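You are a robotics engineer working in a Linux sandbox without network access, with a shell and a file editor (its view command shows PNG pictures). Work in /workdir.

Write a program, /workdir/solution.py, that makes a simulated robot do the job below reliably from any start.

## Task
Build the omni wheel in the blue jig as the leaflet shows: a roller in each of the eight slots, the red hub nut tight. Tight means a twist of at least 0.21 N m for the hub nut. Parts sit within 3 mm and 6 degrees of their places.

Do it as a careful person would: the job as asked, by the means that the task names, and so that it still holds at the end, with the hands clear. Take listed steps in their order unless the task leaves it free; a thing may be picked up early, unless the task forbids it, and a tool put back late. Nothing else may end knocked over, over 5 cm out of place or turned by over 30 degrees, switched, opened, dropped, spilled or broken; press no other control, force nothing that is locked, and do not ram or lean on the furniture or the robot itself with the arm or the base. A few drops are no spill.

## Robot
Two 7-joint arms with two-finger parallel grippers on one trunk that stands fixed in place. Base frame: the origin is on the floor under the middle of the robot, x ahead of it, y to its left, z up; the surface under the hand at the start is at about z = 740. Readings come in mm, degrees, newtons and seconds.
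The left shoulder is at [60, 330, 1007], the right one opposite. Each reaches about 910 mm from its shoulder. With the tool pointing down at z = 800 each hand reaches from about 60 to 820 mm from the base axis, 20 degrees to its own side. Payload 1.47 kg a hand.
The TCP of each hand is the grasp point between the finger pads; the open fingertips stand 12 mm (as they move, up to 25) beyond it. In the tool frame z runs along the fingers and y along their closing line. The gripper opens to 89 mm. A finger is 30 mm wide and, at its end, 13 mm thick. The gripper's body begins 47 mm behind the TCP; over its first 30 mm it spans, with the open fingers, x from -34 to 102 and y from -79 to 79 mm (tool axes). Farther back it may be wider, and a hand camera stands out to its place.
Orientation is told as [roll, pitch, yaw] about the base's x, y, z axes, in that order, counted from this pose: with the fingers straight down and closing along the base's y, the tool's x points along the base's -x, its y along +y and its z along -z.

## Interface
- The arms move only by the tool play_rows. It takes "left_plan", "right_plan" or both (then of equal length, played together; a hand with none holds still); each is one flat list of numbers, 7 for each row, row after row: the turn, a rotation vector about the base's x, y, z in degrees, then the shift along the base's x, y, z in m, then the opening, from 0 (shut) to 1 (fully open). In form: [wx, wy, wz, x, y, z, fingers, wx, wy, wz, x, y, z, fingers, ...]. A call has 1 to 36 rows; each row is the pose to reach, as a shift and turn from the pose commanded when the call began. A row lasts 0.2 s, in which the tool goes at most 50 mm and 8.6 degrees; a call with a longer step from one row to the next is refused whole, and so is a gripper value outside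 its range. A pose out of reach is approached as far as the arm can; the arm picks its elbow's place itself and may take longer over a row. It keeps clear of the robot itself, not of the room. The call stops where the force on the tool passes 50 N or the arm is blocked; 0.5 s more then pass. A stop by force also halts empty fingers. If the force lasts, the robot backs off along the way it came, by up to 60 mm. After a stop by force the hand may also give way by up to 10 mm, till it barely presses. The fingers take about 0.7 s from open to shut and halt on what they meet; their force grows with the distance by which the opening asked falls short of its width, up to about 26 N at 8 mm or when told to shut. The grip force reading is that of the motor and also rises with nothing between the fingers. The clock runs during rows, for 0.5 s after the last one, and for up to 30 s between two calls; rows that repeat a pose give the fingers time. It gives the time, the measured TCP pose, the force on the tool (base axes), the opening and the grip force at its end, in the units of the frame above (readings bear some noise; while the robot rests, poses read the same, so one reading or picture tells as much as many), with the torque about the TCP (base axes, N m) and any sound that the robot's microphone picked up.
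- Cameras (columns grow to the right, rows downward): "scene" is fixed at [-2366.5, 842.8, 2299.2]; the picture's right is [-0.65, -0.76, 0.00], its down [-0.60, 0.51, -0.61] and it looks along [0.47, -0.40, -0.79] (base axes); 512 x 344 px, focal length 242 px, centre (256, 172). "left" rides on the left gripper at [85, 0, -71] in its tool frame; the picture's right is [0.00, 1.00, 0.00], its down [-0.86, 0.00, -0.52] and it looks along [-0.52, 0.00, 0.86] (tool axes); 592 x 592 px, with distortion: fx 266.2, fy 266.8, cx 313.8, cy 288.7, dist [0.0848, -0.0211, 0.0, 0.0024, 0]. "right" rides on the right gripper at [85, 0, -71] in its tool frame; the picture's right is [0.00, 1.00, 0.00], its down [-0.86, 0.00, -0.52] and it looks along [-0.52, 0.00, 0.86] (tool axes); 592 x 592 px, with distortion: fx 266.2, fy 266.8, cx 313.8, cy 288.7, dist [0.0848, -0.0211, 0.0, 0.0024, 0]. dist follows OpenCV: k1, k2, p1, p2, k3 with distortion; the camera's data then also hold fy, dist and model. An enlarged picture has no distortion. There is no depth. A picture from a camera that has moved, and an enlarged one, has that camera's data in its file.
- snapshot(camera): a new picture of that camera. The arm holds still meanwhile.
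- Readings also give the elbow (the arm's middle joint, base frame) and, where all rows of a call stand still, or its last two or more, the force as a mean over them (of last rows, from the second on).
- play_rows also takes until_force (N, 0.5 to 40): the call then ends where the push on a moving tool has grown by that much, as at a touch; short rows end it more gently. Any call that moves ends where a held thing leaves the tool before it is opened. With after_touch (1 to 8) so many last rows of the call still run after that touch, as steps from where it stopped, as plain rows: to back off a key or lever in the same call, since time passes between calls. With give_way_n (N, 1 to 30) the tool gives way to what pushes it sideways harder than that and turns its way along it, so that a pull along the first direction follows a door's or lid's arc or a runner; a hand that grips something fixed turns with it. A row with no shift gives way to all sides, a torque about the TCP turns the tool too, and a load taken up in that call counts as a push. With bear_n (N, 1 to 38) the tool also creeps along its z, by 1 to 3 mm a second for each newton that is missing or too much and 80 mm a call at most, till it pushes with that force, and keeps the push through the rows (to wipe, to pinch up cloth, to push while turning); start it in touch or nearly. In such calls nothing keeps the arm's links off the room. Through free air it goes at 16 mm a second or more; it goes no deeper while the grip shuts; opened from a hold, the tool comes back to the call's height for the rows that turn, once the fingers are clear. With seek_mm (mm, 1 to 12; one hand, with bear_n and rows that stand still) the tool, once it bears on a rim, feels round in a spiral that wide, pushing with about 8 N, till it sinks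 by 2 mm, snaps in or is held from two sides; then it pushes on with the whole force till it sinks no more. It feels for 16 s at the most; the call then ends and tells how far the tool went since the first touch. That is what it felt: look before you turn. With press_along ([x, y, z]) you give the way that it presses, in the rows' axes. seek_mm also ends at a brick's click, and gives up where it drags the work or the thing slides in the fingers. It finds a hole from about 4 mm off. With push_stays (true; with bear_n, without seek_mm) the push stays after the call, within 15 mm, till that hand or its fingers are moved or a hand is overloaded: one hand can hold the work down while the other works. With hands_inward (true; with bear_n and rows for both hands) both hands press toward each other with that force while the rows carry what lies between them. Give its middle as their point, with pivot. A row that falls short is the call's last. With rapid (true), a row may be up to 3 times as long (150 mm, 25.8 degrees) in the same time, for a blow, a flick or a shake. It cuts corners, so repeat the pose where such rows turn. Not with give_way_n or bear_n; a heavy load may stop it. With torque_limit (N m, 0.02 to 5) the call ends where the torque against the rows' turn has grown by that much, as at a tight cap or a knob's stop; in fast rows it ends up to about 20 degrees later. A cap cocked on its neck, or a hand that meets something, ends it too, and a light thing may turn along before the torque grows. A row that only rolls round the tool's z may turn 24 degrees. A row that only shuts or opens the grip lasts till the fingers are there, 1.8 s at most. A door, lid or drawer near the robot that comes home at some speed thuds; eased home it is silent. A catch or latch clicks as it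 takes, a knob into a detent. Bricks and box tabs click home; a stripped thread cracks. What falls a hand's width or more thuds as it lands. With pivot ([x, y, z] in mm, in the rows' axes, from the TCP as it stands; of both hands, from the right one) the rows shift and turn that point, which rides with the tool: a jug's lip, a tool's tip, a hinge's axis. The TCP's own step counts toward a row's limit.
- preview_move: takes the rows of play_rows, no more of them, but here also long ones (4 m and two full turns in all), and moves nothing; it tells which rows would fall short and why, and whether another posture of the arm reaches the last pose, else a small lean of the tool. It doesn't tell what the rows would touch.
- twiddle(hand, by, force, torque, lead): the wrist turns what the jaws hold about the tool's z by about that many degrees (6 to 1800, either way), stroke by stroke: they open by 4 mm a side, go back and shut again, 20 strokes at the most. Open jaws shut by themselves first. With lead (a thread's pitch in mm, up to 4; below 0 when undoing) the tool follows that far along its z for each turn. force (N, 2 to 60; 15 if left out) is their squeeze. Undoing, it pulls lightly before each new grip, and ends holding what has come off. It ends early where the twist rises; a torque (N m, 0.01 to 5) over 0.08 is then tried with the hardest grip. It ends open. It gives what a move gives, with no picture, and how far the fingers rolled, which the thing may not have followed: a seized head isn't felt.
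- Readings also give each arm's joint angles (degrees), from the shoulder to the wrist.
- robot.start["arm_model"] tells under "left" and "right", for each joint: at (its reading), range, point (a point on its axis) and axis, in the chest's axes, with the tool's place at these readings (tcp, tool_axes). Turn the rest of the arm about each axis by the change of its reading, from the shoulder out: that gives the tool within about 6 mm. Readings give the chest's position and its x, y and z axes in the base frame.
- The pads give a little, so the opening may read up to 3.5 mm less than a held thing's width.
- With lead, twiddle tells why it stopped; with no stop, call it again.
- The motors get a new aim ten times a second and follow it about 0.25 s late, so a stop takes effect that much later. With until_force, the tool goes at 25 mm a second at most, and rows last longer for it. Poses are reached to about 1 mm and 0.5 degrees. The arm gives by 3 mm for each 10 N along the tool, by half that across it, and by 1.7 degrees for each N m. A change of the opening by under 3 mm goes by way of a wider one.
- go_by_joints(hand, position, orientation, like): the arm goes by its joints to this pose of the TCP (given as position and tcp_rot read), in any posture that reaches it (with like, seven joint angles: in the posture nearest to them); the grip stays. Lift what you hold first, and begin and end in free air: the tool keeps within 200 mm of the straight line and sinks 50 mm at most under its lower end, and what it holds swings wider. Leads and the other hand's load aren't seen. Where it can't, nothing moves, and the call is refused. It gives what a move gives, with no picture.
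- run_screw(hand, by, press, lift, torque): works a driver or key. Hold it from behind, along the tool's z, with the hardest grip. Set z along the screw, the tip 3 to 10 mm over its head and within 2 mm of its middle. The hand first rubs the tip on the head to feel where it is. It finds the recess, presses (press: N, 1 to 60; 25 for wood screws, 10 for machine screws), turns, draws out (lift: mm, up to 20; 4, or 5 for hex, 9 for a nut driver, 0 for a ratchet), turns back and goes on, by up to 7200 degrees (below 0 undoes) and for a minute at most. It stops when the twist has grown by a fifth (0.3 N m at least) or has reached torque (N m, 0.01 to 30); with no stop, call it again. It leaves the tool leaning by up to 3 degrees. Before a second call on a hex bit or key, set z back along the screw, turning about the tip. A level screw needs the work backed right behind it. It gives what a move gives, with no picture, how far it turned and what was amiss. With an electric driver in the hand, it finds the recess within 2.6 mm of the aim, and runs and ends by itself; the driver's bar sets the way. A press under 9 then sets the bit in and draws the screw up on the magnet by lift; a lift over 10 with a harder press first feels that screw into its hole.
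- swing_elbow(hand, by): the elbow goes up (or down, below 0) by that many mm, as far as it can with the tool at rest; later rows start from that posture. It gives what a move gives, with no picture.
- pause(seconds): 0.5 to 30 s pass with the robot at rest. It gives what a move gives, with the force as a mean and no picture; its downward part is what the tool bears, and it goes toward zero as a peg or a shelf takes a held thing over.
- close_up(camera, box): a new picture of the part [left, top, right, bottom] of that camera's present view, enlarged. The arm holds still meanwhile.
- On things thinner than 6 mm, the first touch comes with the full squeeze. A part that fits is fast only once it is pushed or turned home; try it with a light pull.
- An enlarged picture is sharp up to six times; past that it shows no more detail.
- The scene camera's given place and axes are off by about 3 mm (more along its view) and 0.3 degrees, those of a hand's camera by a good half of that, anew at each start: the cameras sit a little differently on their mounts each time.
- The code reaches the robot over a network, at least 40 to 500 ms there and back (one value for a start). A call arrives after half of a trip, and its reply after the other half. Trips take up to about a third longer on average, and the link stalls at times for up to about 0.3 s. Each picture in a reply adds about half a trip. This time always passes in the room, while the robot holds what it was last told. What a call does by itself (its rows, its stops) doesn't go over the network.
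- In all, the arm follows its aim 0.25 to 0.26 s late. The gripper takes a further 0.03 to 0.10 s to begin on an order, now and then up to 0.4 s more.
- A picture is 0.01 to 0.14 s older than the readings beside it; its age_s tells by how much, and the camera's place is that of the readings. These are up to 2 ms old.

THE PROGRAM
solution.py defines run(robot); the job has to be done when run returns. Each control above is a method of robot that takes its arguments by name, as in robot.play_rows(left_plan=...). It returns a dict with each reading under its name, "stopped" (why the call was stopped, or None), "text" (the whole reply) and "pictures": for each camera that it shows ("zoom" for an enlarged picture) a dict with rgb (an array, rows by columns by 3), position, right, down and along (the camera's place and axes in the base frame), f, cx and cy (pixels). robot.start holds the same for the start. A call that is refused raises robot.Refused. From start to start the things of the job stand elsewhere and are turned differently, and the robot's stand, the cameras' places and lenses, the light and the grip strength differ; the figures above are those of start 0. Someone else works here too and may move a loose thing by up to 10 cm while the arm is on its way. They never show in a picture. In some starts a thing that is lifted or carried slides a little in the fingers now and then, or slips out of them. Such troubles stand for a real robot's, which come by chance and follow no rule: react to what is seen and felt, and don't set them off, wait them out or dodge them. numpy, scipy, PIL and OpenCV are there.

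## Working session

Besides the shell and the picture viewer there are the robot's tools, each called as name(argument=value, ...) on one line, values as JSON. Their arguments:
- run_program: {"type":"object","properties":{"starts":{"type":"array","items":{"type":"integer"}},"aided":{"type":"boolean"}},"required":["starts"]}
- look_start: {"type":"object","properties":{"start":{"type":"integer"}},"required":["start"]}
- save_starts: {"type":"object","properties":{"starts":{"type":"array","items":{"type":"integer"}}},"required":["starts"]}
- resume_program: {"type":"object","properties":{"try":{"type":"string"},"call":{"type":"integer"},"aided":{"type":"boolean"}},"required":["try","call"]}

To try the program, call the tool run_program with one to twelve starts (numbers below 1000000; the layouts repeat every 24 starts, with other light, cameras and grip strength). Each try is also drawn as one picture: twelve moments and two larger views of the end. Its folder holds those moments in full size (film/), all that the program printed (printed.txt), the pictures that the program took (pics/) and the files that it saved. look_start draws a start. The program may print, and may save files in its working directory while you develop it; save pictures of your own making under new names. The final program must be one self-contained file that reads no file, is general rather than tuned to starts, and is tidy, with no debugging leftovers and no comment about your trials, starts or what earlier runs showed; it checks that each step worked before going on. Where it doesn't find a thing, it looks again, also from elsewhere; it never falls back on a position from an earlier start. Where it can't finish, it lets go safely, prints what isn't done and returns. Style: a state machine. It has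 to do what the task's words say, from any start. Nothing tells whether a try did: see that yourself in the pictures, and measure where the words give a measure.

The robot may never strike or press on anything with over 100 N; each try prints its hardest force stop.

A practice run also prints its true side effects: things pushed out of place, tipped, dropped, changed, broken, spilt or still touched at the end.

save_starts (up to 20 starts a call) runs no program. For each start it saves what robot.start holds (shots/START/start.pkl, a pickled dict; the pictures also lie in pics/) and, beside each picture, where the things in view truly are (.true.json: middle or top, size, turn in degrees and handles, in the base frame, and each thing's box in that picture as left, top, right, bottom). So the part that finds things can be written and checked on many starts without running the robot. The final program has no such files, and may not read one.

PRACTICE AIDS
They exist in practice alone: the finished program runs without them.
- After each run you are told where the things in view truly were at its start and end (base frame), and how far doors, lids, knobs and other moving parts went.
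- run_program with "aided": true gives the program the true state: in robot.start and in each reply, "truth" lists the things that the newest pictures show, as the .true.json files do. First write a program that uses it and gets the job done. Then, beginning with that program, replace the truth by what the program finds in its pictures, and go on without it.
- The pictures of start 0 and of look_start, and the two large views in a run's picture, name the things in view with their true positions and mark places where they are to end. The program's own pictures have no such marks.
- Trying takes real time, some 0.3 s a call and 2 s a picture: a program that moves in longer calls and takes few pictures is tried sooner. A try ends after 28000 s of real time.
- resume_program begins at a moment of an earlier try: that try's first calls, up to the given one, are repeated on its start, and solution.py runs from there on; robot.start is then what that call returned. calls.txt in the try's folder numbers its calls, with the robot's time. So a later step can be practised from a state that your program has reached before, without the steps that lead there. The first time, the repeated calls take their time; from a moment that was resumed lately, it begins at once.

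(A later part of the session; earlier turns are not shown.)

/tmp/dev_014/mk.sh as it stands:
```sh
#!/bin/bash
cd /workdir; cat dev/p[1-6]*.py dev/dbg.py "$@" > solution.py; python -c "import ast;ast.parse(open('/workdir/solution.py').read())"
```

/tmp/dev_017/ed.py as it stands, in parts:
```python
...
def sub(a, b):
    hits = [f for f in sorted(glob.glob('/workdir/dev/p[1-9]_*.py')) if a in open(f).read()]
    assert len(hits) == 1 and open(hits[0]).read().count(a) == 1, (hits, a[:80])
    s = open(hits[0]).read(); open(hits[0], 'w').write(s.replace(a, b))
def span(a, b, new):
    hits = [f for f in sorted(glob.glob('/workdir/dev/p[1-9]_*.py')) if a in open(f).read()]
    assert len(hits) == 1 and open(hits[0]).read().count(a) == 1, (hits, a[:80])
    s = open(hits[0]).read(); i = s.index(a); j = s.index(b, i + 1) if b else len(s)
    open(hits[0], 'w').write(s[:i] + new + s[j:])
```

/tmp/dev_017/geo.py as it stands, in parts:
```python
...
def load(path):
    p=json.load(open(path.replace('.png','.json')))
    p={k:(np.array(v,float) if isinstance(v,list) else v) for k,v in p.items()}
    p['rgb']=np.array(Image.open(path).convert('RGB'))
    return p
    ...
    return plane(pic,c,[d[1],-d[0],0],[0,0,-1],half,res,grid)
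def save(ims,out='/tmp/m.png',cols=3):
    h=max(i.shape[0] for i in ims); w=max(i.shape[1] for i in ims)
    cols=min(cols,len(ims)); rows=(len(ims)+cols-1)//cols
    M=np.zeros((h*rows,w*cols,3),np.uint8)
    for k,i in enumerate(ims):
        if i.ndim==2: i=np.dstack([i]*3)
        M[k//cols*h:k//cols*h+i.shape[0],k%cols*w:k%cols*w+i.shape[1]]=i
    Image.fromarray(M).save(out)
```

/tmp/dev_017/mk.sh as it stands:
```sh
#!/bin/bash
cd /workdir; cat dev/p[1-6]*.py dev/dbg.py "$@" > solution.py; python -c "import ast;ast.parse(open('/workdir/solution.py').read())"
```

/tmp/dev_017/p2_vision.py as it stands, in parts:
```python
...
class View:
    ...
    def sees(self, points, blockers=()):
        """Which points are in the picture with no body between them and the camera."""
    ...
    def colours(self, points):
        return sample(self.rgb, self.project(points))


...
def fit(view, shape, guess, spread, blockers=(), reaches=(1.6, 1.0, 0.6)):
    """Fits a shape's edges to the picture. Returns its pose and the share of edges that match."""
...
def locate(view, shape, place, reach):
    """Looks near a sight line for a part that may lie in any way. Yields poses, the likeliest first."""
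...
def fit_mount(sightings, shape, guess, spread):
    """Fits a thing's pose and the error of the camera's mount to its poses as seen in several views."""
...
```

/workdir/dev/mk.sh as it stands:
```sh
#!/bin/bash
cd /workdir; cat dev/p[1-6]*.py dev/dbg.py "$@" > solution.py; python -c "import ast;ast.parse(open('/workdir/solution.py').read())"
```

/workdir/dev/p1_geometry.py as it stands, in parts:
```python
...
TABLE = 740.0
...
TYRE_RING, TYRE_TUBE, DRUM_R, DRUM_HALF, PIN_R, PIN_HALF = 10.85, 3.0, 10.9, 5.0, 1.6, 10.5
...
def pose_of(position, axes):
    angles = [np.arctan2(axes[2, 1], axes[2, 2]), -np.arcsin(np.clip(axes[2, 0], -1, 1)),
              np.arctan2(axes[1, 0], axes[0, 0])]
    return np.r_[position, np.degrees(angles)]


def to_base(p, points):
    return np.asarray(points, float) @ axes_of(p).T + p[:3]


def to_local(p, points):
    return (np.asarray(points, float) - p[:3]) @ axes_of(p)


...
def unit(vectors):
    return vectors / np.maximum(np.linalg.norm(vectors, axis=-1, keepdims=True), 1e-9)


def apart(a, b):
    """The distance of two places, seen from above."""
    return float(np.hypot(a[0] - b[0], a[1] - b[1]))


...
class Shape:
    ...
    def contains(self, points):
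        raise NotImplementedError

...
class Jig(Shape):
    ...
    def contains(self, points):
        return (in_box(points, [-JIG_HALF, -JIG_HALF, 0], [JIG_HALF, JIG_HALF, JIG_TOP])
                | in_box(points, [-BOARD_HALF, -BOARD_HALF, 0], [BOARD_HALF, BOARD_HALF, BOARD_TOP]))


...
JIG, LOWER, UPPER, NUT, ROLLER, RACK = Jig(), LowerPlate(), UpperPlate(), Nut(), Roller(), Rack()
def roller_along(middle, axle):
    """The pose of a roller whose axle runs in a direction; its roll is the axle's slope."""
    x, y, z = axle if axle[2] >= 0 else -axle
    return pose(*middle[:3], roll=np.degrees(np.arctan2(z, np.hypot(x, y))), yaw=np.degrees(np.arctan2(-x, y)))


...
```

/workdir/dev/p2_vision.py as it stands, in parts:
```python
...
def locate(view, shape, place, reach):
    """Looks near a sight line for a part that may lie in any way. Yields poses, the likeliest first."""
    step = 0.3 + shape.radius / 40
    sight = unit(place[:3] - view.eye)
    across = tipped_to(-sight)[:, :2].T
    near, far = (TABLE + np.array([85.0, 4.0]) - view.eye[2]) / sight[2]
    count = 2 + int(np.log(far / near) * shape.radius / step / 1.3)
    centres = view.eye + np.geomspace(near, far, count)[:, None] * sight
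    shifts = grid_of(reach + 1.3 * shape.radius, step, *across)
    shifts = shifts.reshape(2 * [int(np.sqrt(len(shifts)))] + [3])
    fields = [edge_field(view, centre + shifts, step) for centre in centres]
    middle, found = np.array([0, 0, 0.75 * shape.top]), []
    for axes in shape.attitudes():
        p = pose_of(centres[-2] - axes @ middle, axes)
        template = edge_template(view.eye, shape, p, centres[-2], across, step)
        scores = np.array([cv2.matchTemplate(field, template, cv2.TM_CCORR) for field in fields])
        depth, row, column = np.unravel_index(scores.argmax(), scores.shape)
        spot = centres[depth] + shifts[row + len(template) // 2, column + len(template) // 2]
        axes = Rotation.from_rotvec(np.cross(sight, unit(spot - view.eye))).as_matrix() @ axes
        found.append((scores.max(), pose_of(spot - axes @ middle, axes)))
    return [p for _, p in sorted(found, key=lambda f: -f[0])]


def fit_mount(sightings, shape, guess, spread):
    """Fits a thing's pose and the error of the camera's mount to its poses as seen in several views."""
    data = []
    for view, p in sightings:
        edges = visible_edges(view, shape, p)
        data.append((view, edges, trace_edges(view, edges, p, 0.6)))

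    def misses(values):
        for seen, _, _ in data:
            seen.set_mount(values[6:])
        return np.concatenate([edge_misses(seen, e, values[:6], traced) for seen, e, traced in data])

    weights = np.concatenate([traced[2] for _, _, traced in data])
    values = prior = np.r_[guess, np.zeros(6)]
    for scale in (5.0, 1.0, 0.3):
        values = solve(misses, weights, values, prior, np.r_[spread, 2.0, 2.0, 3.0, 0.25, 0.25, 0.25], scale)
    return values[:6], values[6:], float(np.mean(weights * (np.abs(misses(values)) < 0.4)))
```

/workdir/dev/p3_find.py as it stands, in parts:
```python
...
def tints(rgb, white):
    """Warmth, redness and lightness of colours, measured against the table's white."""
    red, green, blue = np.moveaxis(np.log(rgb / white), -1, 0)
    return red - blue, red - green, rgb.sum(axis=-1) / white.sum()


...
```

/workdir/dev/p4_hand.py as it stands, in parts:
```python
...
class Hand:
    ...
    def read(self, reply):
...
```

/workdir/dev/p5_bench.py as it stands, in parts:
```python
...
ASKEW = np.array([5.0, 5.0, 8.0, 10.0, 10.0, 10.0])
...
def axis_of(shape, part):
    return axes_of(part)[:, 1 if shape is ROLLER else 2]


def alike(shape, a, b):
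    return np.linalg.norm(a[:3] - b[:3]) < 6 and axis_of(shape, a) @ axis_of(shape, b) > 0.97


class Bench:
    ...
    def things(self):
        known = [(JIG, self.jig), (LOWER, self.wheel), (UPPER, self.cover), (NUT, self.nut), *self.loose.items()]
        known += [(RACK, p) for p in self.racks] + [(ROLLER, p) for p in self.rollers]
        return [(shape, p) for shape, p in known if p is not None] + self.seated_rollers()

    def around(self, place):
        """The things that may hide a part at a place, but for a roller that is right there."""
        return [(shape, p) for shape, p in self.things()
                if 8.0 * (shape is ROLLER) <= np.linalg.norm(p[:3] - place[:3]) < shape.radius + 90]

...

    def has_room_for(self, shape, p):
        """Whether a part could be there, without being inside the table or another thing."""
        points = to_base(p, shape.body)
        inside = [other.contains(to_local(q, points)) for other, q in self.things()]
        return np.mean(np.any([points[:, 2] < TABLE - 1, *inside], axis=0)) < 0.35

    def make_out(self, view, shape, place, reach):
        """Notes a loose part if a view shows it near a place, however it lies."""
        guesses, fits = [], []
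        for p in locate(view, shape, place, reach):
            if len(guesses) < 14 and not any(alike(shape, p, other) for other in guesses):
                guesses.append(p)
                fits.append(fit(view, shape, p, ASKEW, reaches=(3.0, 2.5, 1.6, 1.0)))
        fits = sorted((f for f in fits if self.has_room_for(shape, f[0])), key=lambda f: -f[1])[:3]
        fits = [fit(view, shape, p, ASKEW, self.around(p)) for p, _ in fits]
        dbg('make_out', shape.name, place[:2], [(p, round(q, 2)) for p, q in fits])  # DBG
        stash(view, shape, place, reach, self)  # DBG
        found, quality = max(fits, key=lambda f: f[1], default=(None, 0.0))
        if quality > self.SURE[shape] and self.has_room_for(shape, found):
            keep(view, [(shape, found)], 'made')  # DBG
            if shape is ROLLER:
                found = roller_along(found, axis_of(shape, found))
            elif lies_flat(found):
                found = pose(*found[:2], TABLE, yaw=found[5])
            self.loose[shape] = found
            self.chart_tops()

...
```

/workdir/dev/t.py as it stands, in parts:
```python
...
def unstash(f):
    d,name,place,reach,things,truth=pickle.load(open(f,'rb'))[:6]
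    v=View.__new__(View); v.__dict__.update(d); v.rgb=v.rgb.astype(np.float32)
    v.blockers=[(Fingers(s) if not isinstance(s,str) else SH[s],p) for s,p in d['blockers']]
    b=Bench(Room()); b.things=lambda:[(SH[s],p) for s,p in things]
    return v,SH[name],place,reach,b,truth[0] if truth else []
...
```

```bash
cd /workdir; sed -n 290,540p dev/p6_job.py; cat dev/dbg.py; cat dev/t.py; cat /tmp/x.py /tmp/y.py; cat dev/ev.sh dev/ed.py
```

```text
        hand.measure_load()
        end = goal()
        if apart(hand.aim, end) + abs(wrap(hand.aim[5] - end[5])) > 4:
            hand.travel(raised(end, hover))
        hand.move(raised(end, entry + 5), 12.0)
        hand.feel(raised(end, -2.5), 4.0, 2.0)
        if seeking and hand.pose[2] > end[2] + 2.0 and hand.holds():
            hand.seek(6.0)
        if end[2] + 1.5 < hand.pose[2] < end[2] + entry - 2.5 and hand.holds():
            hand.feel(raised(hand.aim, end[2] - 2.5 - hand.aim[2]), 8.0, 2.0)
        dbg('lowered', compose(hand.pose, hand.load.hold), 'target', target, hand.force)  # DBG
        if not hand.holds():
            raise Trouble(f"the {hand.load.shape.name} has left the fingers")
        return hand.pose[2] - end[2]

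    def take_lower(self):
        return State.SET_LOWER if self.fetch(LOWER, raised(self.bench.jig, JIG_TOP - FOOT), LEANS) else State.TIDY

    def set_lower(self):
        """The square foot under the plate cannot be seen, so both ways that it may stand are tried."""
        hand = self.hand
        target = raised(hand.jig, JIG_TOP - FOOT)
        turns = np.arange(0.0, 360.0, 90.0)
        if not any(self.lower_onto(target, turns + 45.0 * k, 35.0, FOOT, seeking=k > 5) < 3.0 for k in range(8)):
            raise Trouble("the lower plate's foot does not enter the jig")
        self.bench.wheel = compose(hand.pose, hand.load.hold)
        hand.release(8.0)
        hand.rise(55.0)
        try:
            self.measure_wheel(hand.look(raised(self.bench.wheel, LOWER_TOP), 60.0), FREE)
        except Trouble:
            self.bench.wheel = None
            raise
        self.inspected = True
        return self.next_step()

    # ---- rollers

    def plan_transfer(self):
        """A roller's way to an empty slot; where one hand cannot go all the way, the other takes over."""
        bench = self.bench
        sources = [bench.loose[ROLLER]] if ROLLER in bench.loose else bench.rollers
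        empty = [slot for slot in range(8) if slot not in bench.filled]
        hands = sorted(self.hands, key=lambda hand: -min(hand.slack(raised(p, 30)) for p in sources))
        for hand in hands:
            transfer = Transfer.plan(hand, sources, empty, bench.wheel)
            if transfer:
                return transfer
        refillable = [slot for slot in bench.filled if Transfer.plan(hands[0], sources, [slot], bench.wheel)]
        return Transfer.plan(hands[1], [wheel_seat(bench.wheel, slot) for slot in refillable], empty, bench.wheel)

    def take_roller(self):
        bench = self.bench
        transfer = self.transfer = self.plan_transfer()
        if transfer is None:
            if ROLLER not in bench.loose:
                bench.loose[ROLLER] = bench.rollers.pop()
            return State.TIDY
        hand, source = self.use(transfer.hand), transfer.source
        dbg('transfer', hand.name, source, transfer.slot, transfer.hold, transfer.taking, transfer.setting)  # DBG
        hand.opening = ROLLER.grip_width + 9
        hand.travel(raised(roller_grasp(source, transfer.hold, transfer.taking), HOVER))
        view = hand.look(source, 30.0)
        found, quality = roller_near(view, source, bench.around(source), 5.0)
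        dbg('roller', source, found, round(quality, 2))  # DBG
        keep(view, [(ROLLER, found)], 'roller')  # DBG
        if quality < Bench.SURE[ROLLER]:
            raise Trouble("the roller is not where it was")
        if source is bench.loose.get(ROLLER):
            bench.lift(ROLLER)
        bench.rollers = [p for p in bench.rollers if p is not source]
        bench.filled = {slot for slot in bench.filled if apart(wheel_seat(bench.wheel, slot), source) > 1}
        grasp = roller_grasp(found, transfer.hold, transfer.taking)
        hand.take(Load(ROLLER, transfer.hold, ROLLER.grip_width), grasp, 14.0)
        hand.load.hold *= [1, 0, 1, 0, 0, 0]
        hand.move(raised(hand.aim, 18.0), 8.0)
        return State.SET_ROLLER

    def set_roller(self):
        bench, transfer, hand = self.bench, self.transfer, self.hand

        def seat():
            return wheel_seat(bench.wheel, transfer.slot)

        def goal():
            return roller_grasp(seat(), hand.load.hold, transfer.setting)

        for _ in range(3):
            hand.travel(raised(goal(), 26.0))
            picture = hand.close_up(seat(), 55.0)
            hand.measure_load(picture)
            self.measure_wheel(hand.view_of(picture))
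            hand.move(raised(goal(), 18.0), 8.0)
            hand.feel(raised(goal(), -0.7), 4.0, 2.0)
            dbg('set', to_local(seat(), to_base(hand.pose, hand.load.hold[:3])), hand.force)  # DBG
            if hand.pose[2] - goal()[2] < 1.8:
                break
        else:
            raise Trouble("the roller does not go down into its slot")
        hand.release(2.5)
        hand.rise(HOVER)
        bench.filled.add(transfer.slot)
        view = hand.look(seat(), 50.0)
        self.measure_wheel(view)
        if not self.roller_seated(view, transfer.slot):
            bench.filled.remove(transfer.slot)
            raise Trouble("the roller is not seen seated in its slot")
        self.inspected = len(bench.filled) < 8
        return self.next_step()

    # ---- closing the wheel

    def take_upper(self):
        return State.SET_UPPER if self.fetch(UPPER, raised(self.bench.wheel, LOWER_TOP), LEANS) else State.TIDY

    def set_upper(self):
        hand, target = self.hand, raised(self.bench.wheel, LOWER_TOP)
        turns, entry = np.arange(0.0, 360.0, 45.0), STUD_TOP - LOWER_TOP
        if not any(self.lower_onto(target, turns, entry + 9, entry, seeking=k > 1) < 1.8 for k in range(4)):
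            raise Trouble("the upper plate does not go down on the rollers")
        hand.release(4.0)
        hand.rise(55.0)
        if not self.measure_cover(hand.look(raised(target, UPPER_TOP), 60.0)):
            raise Trouble("the upper plate is not seen lying on the lower one")
        return self.next_step()

    def take_nut(self):
        return State.START_NUT if self.fetch(NUT, raised(self.bench.wheel, STUD_TOP), [0.0]) else State.TIDY

    def start_nut(self):
        hand, target = self.hand, raised(self.bench.wheel, STUD_TOP - 2.3)
        turns = np.arange(0.0, 360.0, 10.0)
        if not any(self.lower_onto(target, turns, 12.0, 3.0, seeking=False) < 1.4 for _ in range(4)):
            raise Trouble("the hub nut does not go onto the stud")
        self.bench.nut = compose(hand.pose, hand.load.hold)
        self.turn_nut(360.0, self.THREAD_PITCH, self.TWIST)
        return State.TIGHTEN

    def turn_nut(self, angle, lead, twist):
        """Turns the nut, down for angles above 0. Returns whether it met that twist."""
        hand = self.hand
        hand.load = None
        hand.read(self.robot.twiddle(hand=hand.name, by=angle, lead=lead, torque=twist))
        hand.rebase()
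        dbg('twiddle', hand.pose, hand.width, hand.reply['text'].split('\n')[-4:])  # DBG
        hand.opening = NUT.grip_width + 16
        return "torque" in (hand.reply["stopped"] or "")

    def measure_nut(self):
        """Finds the nut on the stud. Returns the gap between it and the hub."""
        bench = self.bench
        view = self.hand.look(raised(bench.nut, NUT_TOP), 30.0)
        seated = pose(*bench.wheel[:2], bench.wheel[2] + LOWER_TOP + HUB_TOP)
        shifts = lattice([-1, 0, 1], [-1, 0, 1], np.arange(-1.0, 15.0, 0.7))
        guess = search(view, NUT, turned(seated, np.arange(0.0, 30.0, 5.0)), shifts)
        found, quality = fit(view, NUT, guess, [0.6, 0.6, 2.0, 1.0, 1.0, 5.0])
        dbg('nut', found, round(quality, 2), 'gap', round(found[2] - seated[2], 2))  # DBG
        keep(view, [(NUT, found)], 'nut')  # DBG
        if quality < 0.4:
            bench.nut = None
            raise Trouble("the hub nut is not seen on the stud")
        bench.nut = found
        return found[2] - seated[2]

    def reach_for_nut(self):
        """Puts the open fingers round the nut, with the wrist in the middle of its turn. Returns the gap."""
        nut = self.bench.nut
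        hand = self.use(self.nearest_hand(nut))
        hand.opening = NUT.grip_width + 16
        yaw = hand.bearing(nut) + 180 * hand.side
        if apart(hand.pose, nut) > 10:
            hand.travel(raised(upright_grasp(NUT, nut * [1, 1, 1, 0, 0, 1], yaw, 0.0), 20.0))
        gap = self.measure_nut()
        nut = self.bench.nut * [1, 1, 1, 0, 0, 1]
        grasp = hand.wound(upright_grasp(NUT, nut, yaw + wrap(nut[5] - yaw, NUT.period), 0.0))
        hand.follow(np.array([hand.aim, np.r_[grasp[:2], max(grasp[2], hand.aim[2]), grasp[3:]], grasp]))
        return gap

    def tighten(self):
        gaps = []
        for _ in range(9):
            gaps.append(self.reach_for_nut())
            if len(gaps) > 2 and gaps[-3] - gaps[-1] < 1.0 and gaps[-1] > 2.0:
                print("The hub nut does not go down its thread.")
                return State.LOOSEN
            if self.turn_nut(720.0, self.THREAD_PITCH, self.TWIST):
                return State.CHECK_NUT
        raise Trouble("the hub nut does not get tight")

    def check_nut(self):
        """The nut must lie on the hub and stand a test twist."""
        if self.reach_for_nut() > 2.0:
            print("The hub nut binds before it reaches the hub.")
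            return State.LOOSEN
        hand = self.hand
        hand.set_opening(0.0)
        stopped = hand.play(np.linspace(hand.aim, hand.aim - pose(yaw=20.0), 31)[1:], torque_limit=self.TEST_TWIST)
        self.tight = "torque" in (stopped or "")
        hand.set_opening(NUT.grip_width + 16)
        hand.rise(40.0 if self.tight else 1.0)
        return self.next_step()

    def loosen(self):
        """Takes the nut off again, for a new start."""
        for _ in range(5):
            self.reach_for_nut()
            self.turn_nut(-720.0, -self.THREAD_PITCH, 2 * self.TWIST)
            hand = self.hand
            if hand.width < NUT.grip_width + 2:
                hand.opening = 0.0
                hold = pose(z=-finger_length(NUT.grip_width) - NUT.grip_height)
                hand.load, self.bench.nut = Load(NUT, hold, NUT.grip_width), None
                hand.rise(12.0)
                raise Trouble("the hub nut had to be taken off again")
        raise Trouble("the hub nut does not come off")

    # ---- after trouble, and at the end

    def recover(self):
        """Frees the hands, setting down what they hold, and takes stock."""
        hand = self.hand
        hand.read(self.robot.pause(seconds=1.0))
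        hand.rebase()
        self.lost_at = pose(*to_base(hand.pose, [0, 0, -40])[:2], TABLE)
        if hand.holds():
            hand.rise(max(0.0, hand.lift_needed(hand.aim)))
            self.lost_at = self.put_down()
        else:
            hand.load = None
            if hand.width > 3:
                hand.set_opening(hand.width + 6)
            hand.rise(max(0.0, hand.lift_needed(hand.aim)))
        return State.SURVEY if self.troubles < self.MOST_TROUBLES else State.LEAVE

    def leave(self):
        for hand in sorted(self.hands, key=lambda hand: hand is self.hand):
            hand.park()
        return State.END


def run(robot):
    robot = Counting(robot)  # DBG
    Job(robot).run()

import pickle, sys, time as _time  # DBG
_LOG = []  # DBG
def dbg(*a):  # DBG
    with open('log.txt', 'a') as f, np.printoptions(precision=2, suppress=True, linewidth=200): print(*a, file=f)  # DBG
def trace(hand, goal, error, reply, options):  # DBG
    text = [l[:200] for l in reply['text'].split('\n') if not l.startswith(('time', 'left_', 'right_', 'chest', 'left joints', 'right joints'))]  # DBG
    dbg(f"  #{CALLS[0]} {reply['time']:.1f} {hand.name[0]}", goal.round(1), 'err', error.round(1), 'F', hand.force, 'T', reply[hand.name + '_torque'], 'w', hand.width, 'J', [int(v) for v in reply[hand.name + '_joint angles'][:6]], options or '', text or '')  # DBG
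CALLS = [0]  # DBG
class Counting:  # DBG
    def __init__(self, robot): self._r = robot; self.start = robot.start; self.Refused = robot.Refused  # DBG
    def __getattr__(self, name):  # DBG
        def call(**kw):  # DBG
            CALLS[0] += 1  # DBG
            out = getattr(self._r, name)(**kw)  # DBG
            for k, p in out.get('pictures', {}).items():  # DBG
                p['call'] = CALLS[0]  # DBG
            if out.get('truth'): TRUTH[:] = [out['truth']]  # DBG
            return out  # DBG
        return call  # DBG
TRUTH = []  # DBG
KEPT = []  # DBG
def keep(view, items, tag):  # DBG
    KEPT.append((CALLS[0], tag))  # DBG
    im = view.rgb.astype(np.uint8)[..., ::-1].copy()  # DBG
    for sh, p in items:  # DBG
        e = visible_edges(view, sh, p)  # DBG
        for u in view.project(to_base(p, e[:, :3])): cv2.circle(im, tuple(int(v) for v in np.round(u * 16)), 12, (0, 255, 0), -1, cv2.LINE_AA, 4)  # DBG
    cv2.imwrite(f'k{CALLS[0]:04d}_{tag}.jpg', im)  # DBG
def stash(view, shape, place, reach, bench):  # DBG
    d = dict(view.__dict__); d['rgb'] = view.rgb.astype(np.uint8); d['blockers'] = [(getattr(s, 'width', s.name), p) for s, p in view.blockers]  # DBG
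    pickle.dump((d, shape.name, place, reach, [(s.name, p) for s, p in bench.things()], TRUTH[:]), open(f's{CALLS[0]:04d}.pkl', 'wb'))  # DBG
    for t in TRUTH[0] if TRUTH else ():  # DBG
        if shape.name.split()[0] in t['name'] and 'rack' not in t['name'] and apart(t['centre'], place) < reach + 30: dbg('     truth', t['centre'], t['yaw'], t['tilt'], t['foot_top_z'])  # DBG
import sys,pickle,json,os; sys.path.insert(0,'/workdir/dev')
import geo
from geo import load,save
for f in sorted(os.listdir('/workdir/dev')):
    if f.startswith('p') and f[1].isdigit() and f.endswith('.py'): exec(compile(open('/workdir/dev/'+f).read(),f,'exec'))
np.set_printoptions(linewidth=200,suppress=True,precision=2)
def draw(view,items,blockers=(),zoom=1):
    im=cv2.resize(view.rgb.astype(np.uint8),None,fx=zoom,fy=zoom,interpolation=cv2.INTER_CUBIC)
    for sh,p in items:
        e=visible_edges(view,sh,p,blockers)
        for u in view.project(to_base(p,e[:,:3])): cv2.circle(im,tuple(np.round(((u+.5)*zoom-.5)*16).astype(int)),14,(0,255,0),-1,cv2.LINE_AA,4)
    return im
def V(pic,mount=np.zeros(6),blockers=()):
    return View(pic,np.array(pic['position'],float),np.c_[pic['right'],pic['down'],pic['along']],mount,blockers)
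SH={s.name:s for s in (JIG,LOWER,UPPER,NUT,ROLLER,RACK)}
def unstash(f):
    d,name,place,reach,things,truth=pickle.load(open(f,'rb'))[:6]
    v=View.__new__(View); v.__dict__.update(d); v.rgb=v.rgb.astype(np.float32)
    v.blockers=[(Fingers(s) if not isinstance(s,str) else SH[s],p) for s,p in d['blockers']]
    b=Bench(Room()); b.things=lambda:[(SH[s],p) for s,p in things]
    return v,SH[name],place,reach,b,truth[0] if truth else []
def dbg(*a): pass
def keep(*a): pass
def stash(*a): pass

DROPS = {}
RNG = np.random.default_rng(5)
_play, _init = Hand.play, Job.__init__
def _new_init(self, robot):
    global RNG
    _init(self, robot)
    RNG = np.random.default_rng(int(abs(robot.start['left_position'][0] * 10)) + SEED)
    DROPS.update(PLAN(robot))
    dbg('PLAN', {k.name: v for k, v in DROPS.items()})
Job.__init__ = _new_init
ARMED = [False]
def _arm(name):
    old = getattr(Job, name)
    def new(self):
        ARMED[0] = True
        try: return old(self)
        finally: ARMED[0] = False
    setattr(Job, name, new)
for _n in ('set_lower', 'set_roller', 'set_upper', 'start_nut'): _arm(_n)
def _new_play(self, poses, **options):
    if ARMED[0] and self.load and DROPS.get(self.load.shape, 0) > 0 and not options and len(poses) > 6:
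        DROPS[self.load.shape] -= 1
        k = int(RNG.integers(LOW(len(poses)), len(poses) - 3))
        rows, start = [], axes_of(self.aim).T
        for i, p in enumerate(poses[:k + 3]):
            turn = Rotation.from_matrix(axes_of(p) @ start).as_rotvec(degrees=True)
            rows += [*turn, *(p[:3] - self.aim[:3]) / 1000, 0.0 if i < k else (self.load.width + 14) / 89]
        self.read(self.robot.play_rows(**{self.name + "_plan": [float(v) for v in rows]})); self.rebase()
        self.opening = self.load.width + 14
        dbg('DROP', self.load.shape.name, k, len(poses), compose(poses[k], self.load.hold))
        self.load = None
        raise Trouble('dropped')
    return _play(self, poses, **options)
Hand.play = _new_play
Job.MOST_TROUBLES = 11
_search = Job.search
def _new_search(self):
    try: return _search(self)
    except Trouble as t:
        if 'not found' in str(t): self.troubles += 20
        raise
Job.search = _new_search
SEED = 0
LOW = lambda n: n // 4
def PLAN(robot):
    return {LOWER: 3, ROLLER: 3, UPPER: 2, NUT: 2}
#!/bin/bash
# ev.sh RUN [from] [count]
grep -E "^(DROP|make_out|     truth|tidy|put down|TROUBLE [^d]|pick (roller|hub))" /workdir/runs/$1/log.txt | sed -E 's/np.float64//g; s/array\(//g; s/\]\)/]/g; s/ +/ /g; s/([0-9]\.[0-9])[0-9]([ ,\]])/\1\2/g; s/\[ /[/g; s/, / /g; s/(make_out[^(]*\([^)]*\)).*/\1/' | tail -n +${2:-1} | head -${3:-60} | cut -c1-170
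import glob
def sub(a, b):
    hits = [f for f in sorted(glob.glob('/workdir/dev/p[1-9]_*.py')) if a in open(f).read()]
    assert len(hits) == 1 and open(hits[0]).read().count(a) == 1, (hits, a[:80])
    s = open(hits[0]).read(); open(hits[0], 'w').write(s.replace(a, b))
def span(a, b, new):
    hits = [f for f in sorted(glob.glob('/workdir/dev/p[1-9]_*.py')) if a in open(f).read()]
    assert len(hits) == 1 and open(hits[0]).read().count(a) == 1, (hits, a[:80])
    s = open(hits[0]).read(); i = s.index(a); j = s.index(b, i + 1) if b else len(s)
    open(hits[0], 'w').write(s[:i] + new + s[j:])
```

```bash
cd /workdir; dev/mk.sh; cat > /tmp/a.py <<'E'
exec(open('/workdir/dev/t.py').read())
import glob
fs=sorted(glob.glob('/workdir/runs/018_start*/s0*.pkl'))
from collections import Counter
c=Counter()
for f in fs:
    v,sh,place,reach,b,truth=unstash(f)
    near=[t for t in truth if sh.name.split()[0] in t['name'] and 'rack' not in t['name'] and apart(t['centre'],place)<reach+15]
    c[sh.name,bool(near)]+=1
    if sh is ROLLER and near: print(f[-22:],place[:2],[(np.round(t['centre'],1).tolist(),round(t['tilt']),round(t['yaw'])) for t in near])
print(c)
print(truth[0])
E
python /tmp/a.py
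```

```text
s/018_start0/s0199.pkl [ 670. -134.] [([666.0, -126.0, 761.0], 11, 13), ([676.0, -169.0, 761.0], 11, 13)]
s/018_start0/s0228.pkl [ 672. -178.] [([676.0, -169.0, 761.0], 11, 13), ([686.0, -212.0, 761.0], 11, 13)]
s/018_start0/s0286.pkl [ 528. -144.] [([538.0, -123.0, 761.0], 11, 7), ([544.0, -167.0, 761.0], 11, 7)]
s/018_start0/s0290.pkl [ 511.16 -194.92] [([544.0, -167.0, 761.0], 11, 7), ([549.0, -211.0, 761.0], 11, 7)]
s/018_start0/s0312.pkl [ 664. -126.] [([661.0, -116.0, 770.0], 38, 3), ([676.0, -169.0, 761.0], 11, 13)]
s/018_start0/s0327.pkl [636.16 -59.91] [([638.0, -58.0, 754.0], 34, 165)]
s/018_start0/s0356.pkl [640. -80.] [([640.0, -80.0, 750.0], 85, -30)]
s/018_start0/s0370.pkl [599.9 -59.7] [([599.0, -58.0, 754.0], 101, 25)]
s/018_start0/s0399.pkl [656. -26.] [([656.0, -27.0, 750.0], 57, 98)]
s/018_start0/s0416.pkl [624.19 -59.64] [([626.0, -52.0, 754.0], 56, -6)]
/018_start12/s0162.pkl [594. -18.] [([596.0, -18.0, 750.0], 123, -146)]
/018_start12/s0205.pkl [594. -20.] [([596.0, -18.0, 750.0], 123, -146)]
/018_start12/s0220.pkl [575.46  12.06] [([575.0, 12.0, 754.0], 169, -165)]
/018_start12/s0253.pkl [676.  36.] [([677.0, 32.0, 791.0], 90, 86)]
/018_start12/s0256.pkl [678.   8.] [([677.0, 32.0, 791.0], 90, 86)]
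/018_start12/s0283.pkl [676.  34.] [([677.0, 32.0, 791.0], 90, 86)]
/018_start12/s0289.pkl [674.   6.] [([677.0, 32.0, 791.0], 90, 86)]
/018_start12/s0292.pkl [648.  32.] [([677.0, 32.0, 791.0], 90, 86)]
/018_start12/s0298.pkl [681.12  20.79] [([677.0, 32.0, 791.0], 90, 86)]
/018_start12/s0329.pkl [646.   4.] [([677.0, 32.0, 791.0], 90, 86)]
/018_start12/s0343.pkl [671.63 108.83] [([682.0, 109.0, 750.0], 85, 84)]
/018_start12/s0358.pkl [671.96 109.67] [([673.0, 110.0, 754.0], 79, -165)]
/018_start12/s0391.pkl [666. 104.] [([668.0, 107.0, 750.0], 123, 72)]
/018_start12/s0405.pkl [659.99 109.2 ] [([660.0, 109.0, 754.0], 169, 165)]
/018_start13/s0172.pkl [ 686. -132.] [([683.0, -136.0, 750.0], 57, -149)]
/018_start13/s0202.pkl [ 684. -138.] [([683.0, -136.0, 750.0], 62, -174)]
/018_start13/s0217.pkl [ 588.79 -144.18] [([588.0, -144.0, 754.0], 79, -13)]
/018_start13/s0245.pkl [680. -10.] [([680.0, -4.0, 788.0], 11, -1)]
/018_start13/s0269.pkl [ 704. -278.] [([707.0, -260.0, 761.0], 11, 3), ([709.0, -304.0, 761.0], 11, 3)]
/018_start13/s0290.pkl [ 708. -294.] [([707.0, -260.0, 761.0], 11, 3), ([709.0, -304.0, 761.0], 11, 3)]
/018_start13/s0312.pkl [ 708. -296.] [([707.0, -260.0, 761.0], 11, 3), ([709.0, -304.0, 761.0], 11, 3)]
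/018_start13/s0333.pkl [ 708. -296.] [([707.0, -260.0, 761.0], 11, 3), ([709.0, -304.0, 761.0], 11, 3)]
/018_start13/s0355.pkl [ 708. -294.] [([707.0, -260.0, 761.0], 11, 3), ([709.0, -304.0, 761.0], 11, 3)]
s/018_start7/s0171.pkl [ 660. -122.] [([662.0, -118.0, 795.0], 60, 47)]
s/018_start7/s0185.pkl [ 576.29 -119.9 ] [([576.0, -118.0, 754.0], 34, 15)]
s/018_start7/s0215.pkl [ 676. -104.] [([661.0, -76.0, 791.0], 90, -22)]
s/018_start7/s0218.pkl [670. -76.] [([661.0, -76.0, 791.0], 90, -22)]
s/018_start7/s0244.pkl [658. -70.] [([661.0, -76.0, 791.0], 90, -22)]
s/018_start7/s0250.pkl [ 674. -102.] [([661.0, -76.0, 791.0], 90, -22)]
s/018_start7/s0347.pkl [658. -94.] [([661.0, -76.0, 791.0], 90, -22)]
s/018_start7/s0377.pkl [ 638. -114.] [([661.0, -76.0, 791.0], 90, -22)]
Counter({('roller', False): 45, ('roller', True): 41, ('lower plate', True): 8, ('upper plate', True): 6, ('upper plate', False): 3})
{'name': 'lower spoke plate', 'centre': [680.0, -101.0, 789.0], 'size': [99.0, 99.0, 52.0], 'yaw': -90.0, 'tilt': 0, 'foot_top_z': [763.0, 815.0]}
```

```bash
cd /workdir; cat > /tmp/b.py <<'E'
exec(open('/workdir/dev/t.py').read())
fs=['0/s0312','0/s0356','0/s0399','12/s0162','12/s0253','12/s0298','13/s0172','13/s0245','7/s0171','7/s0218','7/s0244','7/s0347']
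ims=[]
for f in fs:
    v,sh,place,reach,b,truth=unstash(f'/workdir/runs/018_start{f}.pkl')
    im=cv2.resize(v.rgb.astype(np.uint8),(400,400)); cv2.putText(im,f,(5,20),0,0.6,(255,0,0),2); ims.append(im)
from PIL import Image
Image.fromarray(np.vstack([np.hstack(ims[i:i+4]) for i in range(0,12,4)])).save('/tmp/m.png')
E
python /tmp/b.py
```

```text
(no output)
```

View /tmp/m.png

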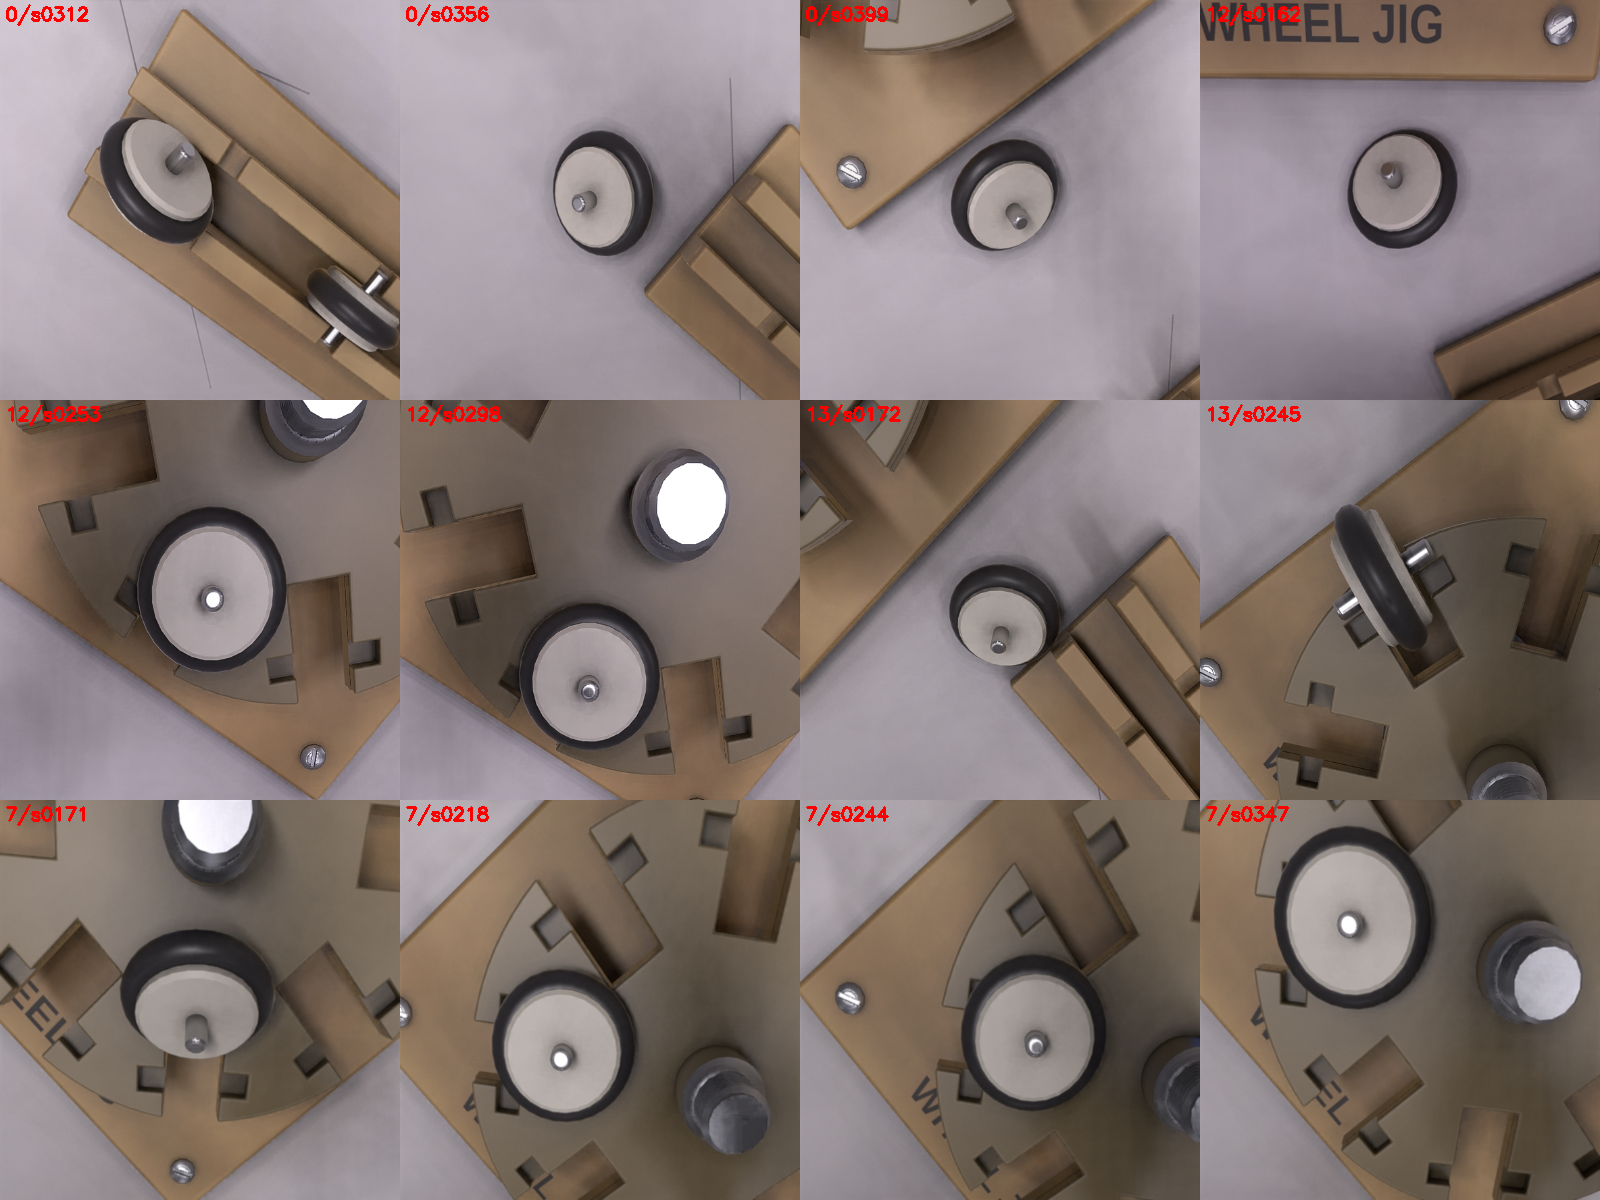

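```bash
cd /workdir; cat > /tmp/e.py <<'E'
import sys; sys.path.insert(0,'dev')
from ed import *
span('''        scores = np.array([cv2.matchTemplate(field, template, cv2.TM_CCORR) for field in fields])''','''def fit_mount(''','''        for centre, field in zip(centres, fields):
            _, score, _, (column, row) = cv2.minMaxLoc(cv2.matchTemplate(field, template, cv2.TM_CCORR))
            found.append((score, centre + shifts[row + len(template) // 2, column + len(template) // 2], axes))
    for _, spot, axes in sorted(found, key=lambda f: -f[0])[:400]:
        axes = Rotation.from_rotvec(np.cross(sight, unit(spot - view.eye))).as_matrix() @ axes
        yield pose_of(spot - axes @ middle, axes)


''')
span('''    def has_room_for(self, shape, p):''','''        dbg('make_out\'''','''    def may_lie(self, shape, p, gap):
        """Whether a part could rest there: not inside the table or another thing, and at most a gap above one."""
        def inside(points):
            near = [other.contains(to_local(q, points)) for other, q in self.things() if apart(p, q) < 130]
            return np.any([points[:, 2] < TABLE, *near], axis=0)

        body = to_base(p, shape.body)
        return np.mean(inside(body)) < 0.35 and (inside(body - [0, 0, gap]).any() or inside(body - [0, 0, gap / 2]).any())

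    def make_out(self, view, shape, place, reach):
        """Notes a loose part if a view shows it near a place, however it lies."""
        guesses = []
        for p in locate(view, shape, place, reach):
            if len(guesses) < 14 and not any(alike(shape, p, q) for q in guesses) and self.may_lie(shape, p, 14.0):
                guesses.append(p)
        fits = [fit(view, shape, p, ASKEW, reaches=(3.0, 2.5, 1.6, 1.0)) for p in guesses]
        fits = sorted((f for f in fits if self.may_lie(shape, f[0], 7.0)), key=lambda f: -f[1])[:3]
        fits = [fit(view, shape, p, ASKEW, self.around(p)) for p, _ in fits]
''')
sub("self.has_room_for(shape, found)","self.may_lie(shape, found, 7.0)")
E
python /tmp/e.py; cat > /tmp/a.py <<'E'
exec(open('/workdir/dev/t.py').read())
import glob,time
fs=sorted(glob.glob('/workdir/runs/018_start*/s0*.pkl'))
R=[]
def dbg(*a):
    if a[0]=='make_out': R.append(a[3])
out={}
for f in fs[int(sys.argv[1])::2]:
    v,sh,place,reach,b,truth=unstash(f)
    t0=time.time(); b.make_out(v,sh,place,reach)
    out[f]=(max(R[-1],key=lambda f:f[1],default=(None,0)),time.time()-t0)
pickle.dump(out,open(f'/tmp/o{sys.argv[1]}.pkl','wb'))
E
cat > /tmp/c.py <<'E'
exec(open('/workdir/dev/t.py').read())
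out={**pickle.load(open('/tmp/o0.pkl','rb')),**pickle.load(open('/tmp/o1.pkl','rb'))}
def looks(view,p,bl):
    t=np.radians(np.arange(0,360,10.)); o=np.c_[np.cos(t),np.zeros(len(t)),np.sin(t)]
    side=np.sign(to_local(p,view.eye)[1])
    face=to_base(p,o*8+[0,side*DRUM_HALF,0]); 
    ring=o*TYRE_RING; ray=unit(to_local(p,view.eye)-ring); tread=to_base(p,ring+TYRE_TUBE*unit(unit(o+0.9*ray)))
    face=face[view.sees(face,[(ROLLER,p)]+bl)]; tread=tread[view.sees(tread,[(ROLLER,p)]+bl)]
    if len(face)<3 or len(tread)<3: return None
    cf=np.median(view.colours(face),axis=0)+4; ct=view.colours(tread)+4
    w,r,l=tints(ct,cf)
    return len(face),len(tread),np.round(np.percentile(l,[20,50,80]),2),np.round(np.median(w),2)
for f,((p,q),dt) in sorted(out.items(),key=lambda kv:-kv[1][0][1]):
    v,sh,place,reach,b,truth=unstash(f)
    near=[t for t in truth if sh.name.split()[0] in t['name'] and 'rack' not in t['name'] and apart(t['centre'],place)<reach+15]
    if p is None:
        if near: print(f[23:],'MISSED',[t['centre'] for t in near])
        continue
    if not near and q<0.45: continue
    t=min(near,key=lambda t:apart(t['centre'],p)) if near else None
    print(f[23:-4],sh.name[:5],q,'%.0fs'%dt,(p[:3]-t['centre']).round(1) if t else ('FALSE',p[:3].round()), (round(roller_along(p,axis_of(sh,p))[3]),looks(v,p,b.around(p))) if sh is ROLLER else '')
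E
(OMP_NUM_THREADS=1 python /tmp/a.py 0 & OMP_NUM_THREADS=1 python /tmp/a.py 1; wait); python /tmp/c.py | sed 's/np.float[0-9]*//g; s/array//g'
```

```text
Still running in the background as job /tmp/bash_jobs.1000/2129f0c8351e (pid 4826).
```

```bash
cat /tmp/bash_jobs.1000/2129f0c8351e/stdout /tmp/bash_jobs.1000/2129f0c8351e/stderr | cut -c1-130
```

```text
13/s0269 rolle 0.99 13s [-0.3  0.2 -1.7] (0, (15, 15, ([0.3 , 0.32, 0.49]), (-0.06)))
13/s0290 rolle 0.97 13s [-0.6  0.1 -1.9] (1, (34, 16, ([0.34, 0.41, 0.58]), (-0.13)))
13/s0333 rolle 0.96 12s [-0.7  0.2 -1.8] (1, (34, 16, ([0.33, 0.39, 0.56]), (-0.13)))
13/s0312 rolle 0.95 12s [-0.7  0.2 -1.5] (1, (34, 16, ([0.33, 0.37, 0.52]), (-0.13)))
13/s0355 rolle 0.95 12s [-0.5  0.1 -1.8] (1, (34, 16, ([0.29, 0.34, 0.51]), (-0.07)))
13/s0245 rolle 0.94 13s [-0.1  0.5 -0.4] (1, (34, 16, ([0.41, 0.45, 0.6 ]), (-0.16)))
0/s0199 rolle 0.93 11s [-0.3 -0.4 -0.1] (0, (34, 16, ([0.52, 0.61, 0.85]), (-0.3)))
12/s0329 rolle 0.92 10s [-0.1 -0.5  1.8] (88, (14, 13, ([0.22, 0.23, 0.24]), (-0.04)))
0/s0228 rolle 0.91 11s [-0.2 -0.1 -1.6] (1, (34, 15, ([0.4 , 0.45, 0.67]), (-0.16)))
0/s0312 rolle 0.9 12s [-0.6 -0.1 -0.7] (32, (34, 21, ([0.3 , 0.35, 0.4 ]), (-0.08)))
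7/s0185 rolle 0.9 12s [-0.3  0.3 -1.6] (0, (34, 16, ([0.46, 0.49, 0.63]), (-0.13)))
12/s0405 rolle 0.9 9s [-0.4 -0.5 -1.4] (0, (35, 15, ([0.42, 0.45, 0.58]), (-0.07)))
12/s0391 rolle 0.89 9s [-0.2  0.2 -0.7] (55, (36, 36, ([0.3 , 0.33, 0.37]), (-0.06)))
13/s0217 rolle 0.89 11s [ 0.5 -0.2 -1.2] (0, (34, 15, ([0.34, 0.37, 0.57]), (-0.06)))
13/s0172 rolle 0.89 14s [-0.1 -0.4 -1.2] (56, (36, 36, ([0.22, 0.27, 0.45]), (-0.01)))
0/s0399 rolle 0.88 13s [ 0.  -0.2 -1.1] (56, (36, 36, ([0.28, 0.31, 0.39]), (-0.06)))
12/s0358 rolle 0.88 9s [-0.4  0.6 -2. ] (0, (34, 16, ([0.33, 0.35, 0.41]), (-0.06)))
12/s0220 rolle 0.88 11s [ 0.2 -0.2 -1.2] (0, (35, 15, ([0.44, 0.47, 0.67]), (-0.13)))
0/s0327 rolle 0.87 11s [ 0.5  0.3 -1.9] (0, (35, 15, ([0.35, 0.37, 0.55]), (-0.06)))
0/s0370 rolle 0.87 13s [-0.1 -0.1 -1.6] (0, (34, 15, ([0.39, 0.41, 0.62]), (-0.06)))
0/s0416 rolle 0.87 14s [-0.1  0.2 -1.5] (0, (34, 16, ([0.41, 0.44, 0.69]), (-0.06)))
12/s0343 rolle 0.87 9s [-0.5  0.3 -0.8] (56, (36, 36, ([0.29, 0.29, 0.31]), (-0.07)))
0/s0356 rolle 0.85 14s [ 0.  -0.4 -0.8] (56, (36, 35, ([0.26, 0.28, 0.31]), (-0.05)))
13/s0202 rolle 0.85 13s [ 0.1 -0.3  1.2] (54, (36, 36, ([0.23, 0.27, 0.3 ]), (-0.01)))
7/s0171 rolle 0.85 12s [-0.3 -0.4 -1. ] (48, (36, 30, ([0.27, 0.28, 0.31]), (-0.04)))
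12/s0162 rolle 0.84 12s [-0.6  0.4 -0.2] (56, (36, 36, ([0.25, 0.3 , 0.31]), (-0.08)))
12/s0205 rolle 0.82 12s [-0.2  0.3  1.5] (56, (36, 36, ([0.27, 0.33, 0.38]), (-0.09)))
0/s0130 lower 0.81 45s [ -9.8  -0.3 -23.7] 
12/s0568 upper 0.76 51s [-1.1 -0.3 -7.8] 
7/s0088 lower 0.75 48s [  8.9   1.5 -24.5] 
0/s0577 upper 0.73 34s [-0.4  0.1 -9.2] 
12/s0554 upper 0.73 54s [ 0.2 -0.3 -7.8] 
0/s0563 upper 0.71 48s [ 0.6 -1.2 -6.5] 
0/s0144 lower 0.68 45s [ -0.2  -0.4 -26.5] 
0/s0632 upper 0.66 40s [ 0.1 -0.4 -6.9] 
0/s0618 upper 0.61 42s [ 0.4 -0.2 -7. ] 
12/s0304 rolle 0.58 10s ('FALSE', ([847., 245., 759.])) (3, (23, 15, ([0.15, 0.15, 0.16]), (0.32)))
13/s0086 lower 0.57 52s [ -0.4  -1.4 -27.7] 
7/s0284 rolle 0.57 13s ('FALSE', ([ 627., -104.,  763.])) (2, (22, 15, ([0.75, 1.19, 1.37]), (-0.15)))
12/s0155 rolle 0.56 10s ('FALSE', ([848., 244., 748.])) (3, (26, 16, ([0.23, 0.24, 0.24]), (0.04)))
7/s0322 rolle 0.56 12s ('FALSE', ([ 628., -105.,  763.])) (2, (13, 15, ([0.79, 0.94, 1.42]), (-0.2)))
0/s0178 rolle 0.53 12s ('FALSE', ([514., 655., 750.])) (5, (24, 11, ([0.4 , 0.41, 0.47]), (-0.01)))
7/s0319 rolle 0.53 12s ('FALSE', ([ 627., -113.,  752.])) (4, (26, 16, ([0.48, 0.65, 0.94]), (-0.25)))
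7/s0380 rolle 0.52 11s ('FALSE', ([ 617., -148.,  768.])) (6, (17, 6, ([0.87, 0.88, 0.88]), (0.38)))
7/s0350 rolle 0.5 12s ('FALSE', ([ 629., -111.,  768.])) (4, (34, 15, ([0.56, 0.85, 0.92]), (-0.11)))
7/s0281 rolle 0.49 12s ('FALSE', ([ 629., -115.,  770.])) (3, (34, 15, ([0.49, 0.62, 0.92]), (-0.22)))
7/s0287 rolle 0.49 13s ('FALSE', ([ 628., -109.,  766.])) (0, (34, 15, ([0.55, 0.78, 0.91]), (-0.09)))
0/s0286 rolle 0.47 9s [ 4.2 -0.9 12.3] (4, (24, 15, ([0.87, 2.29, 2.41]), (-0.16)))
0/s0290 rolle 0.47 8s [ -7.6 -19.5  10.2] (5, (35, 15, ([1.46, 1.52, 1.55]), (0.04)))
0/s0196 rolle 0.46 13s ('FALSE', ([ 861., -550.,  763.])) (8, (22, 16, ([0.38, 0.38, 0.39]), (-0.02)))
7/s0377 rolle 0.38 13s [-18.6 -22.6 -11.3] (2, (34, 15, ([0.72, 0.8 , 1.1 ]), (0.09)))
0/s0062 lower 0.28 56s [ -6.9  -1.  -30.4] 
7/s0215 rolle 0.13 11s [ 7.3 -9.5 19.6] (78, (36, 36, ([0.91, 1.  , 1.56]), (-0.02)))
12/s0256.pkl MISSED [[677.0, 32.0, 791.0]]
12/s0292.pkl MISSED [[677.0, 32.0, 791.0]]
12/s0298.pkl MISSED [[677.0, 32.0, 791.0]]
13/s0100.pkl MISSED [[564.0, -37.0, 766.0]]
7/s0102.pkl MISSED [[564.0, -96.0, 766.0]]
7/s0218.pkl MISSED [[661.0, -76.0, 791.0]]
7/s0244.pkl MISSED [[661.0, -76.0, 791.0]]
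7/s0250.pkl MISSED [[661.0, -76.0, 791.0]]
7/s0347.pkl MISSED [[661.0, -76.0, 791.0]]
0/s0076.pkl MISSED [[564.0, 48.0, 766.0]]
12/s0253.pkl MISSED [[677.0, 32.0, 791.0]]
12/s0283.pkl MISSED [[677.0, 32.0, 791.0]]
12/s0289.pkl MISSED [[677.0, 32.0, 791.0]]
```

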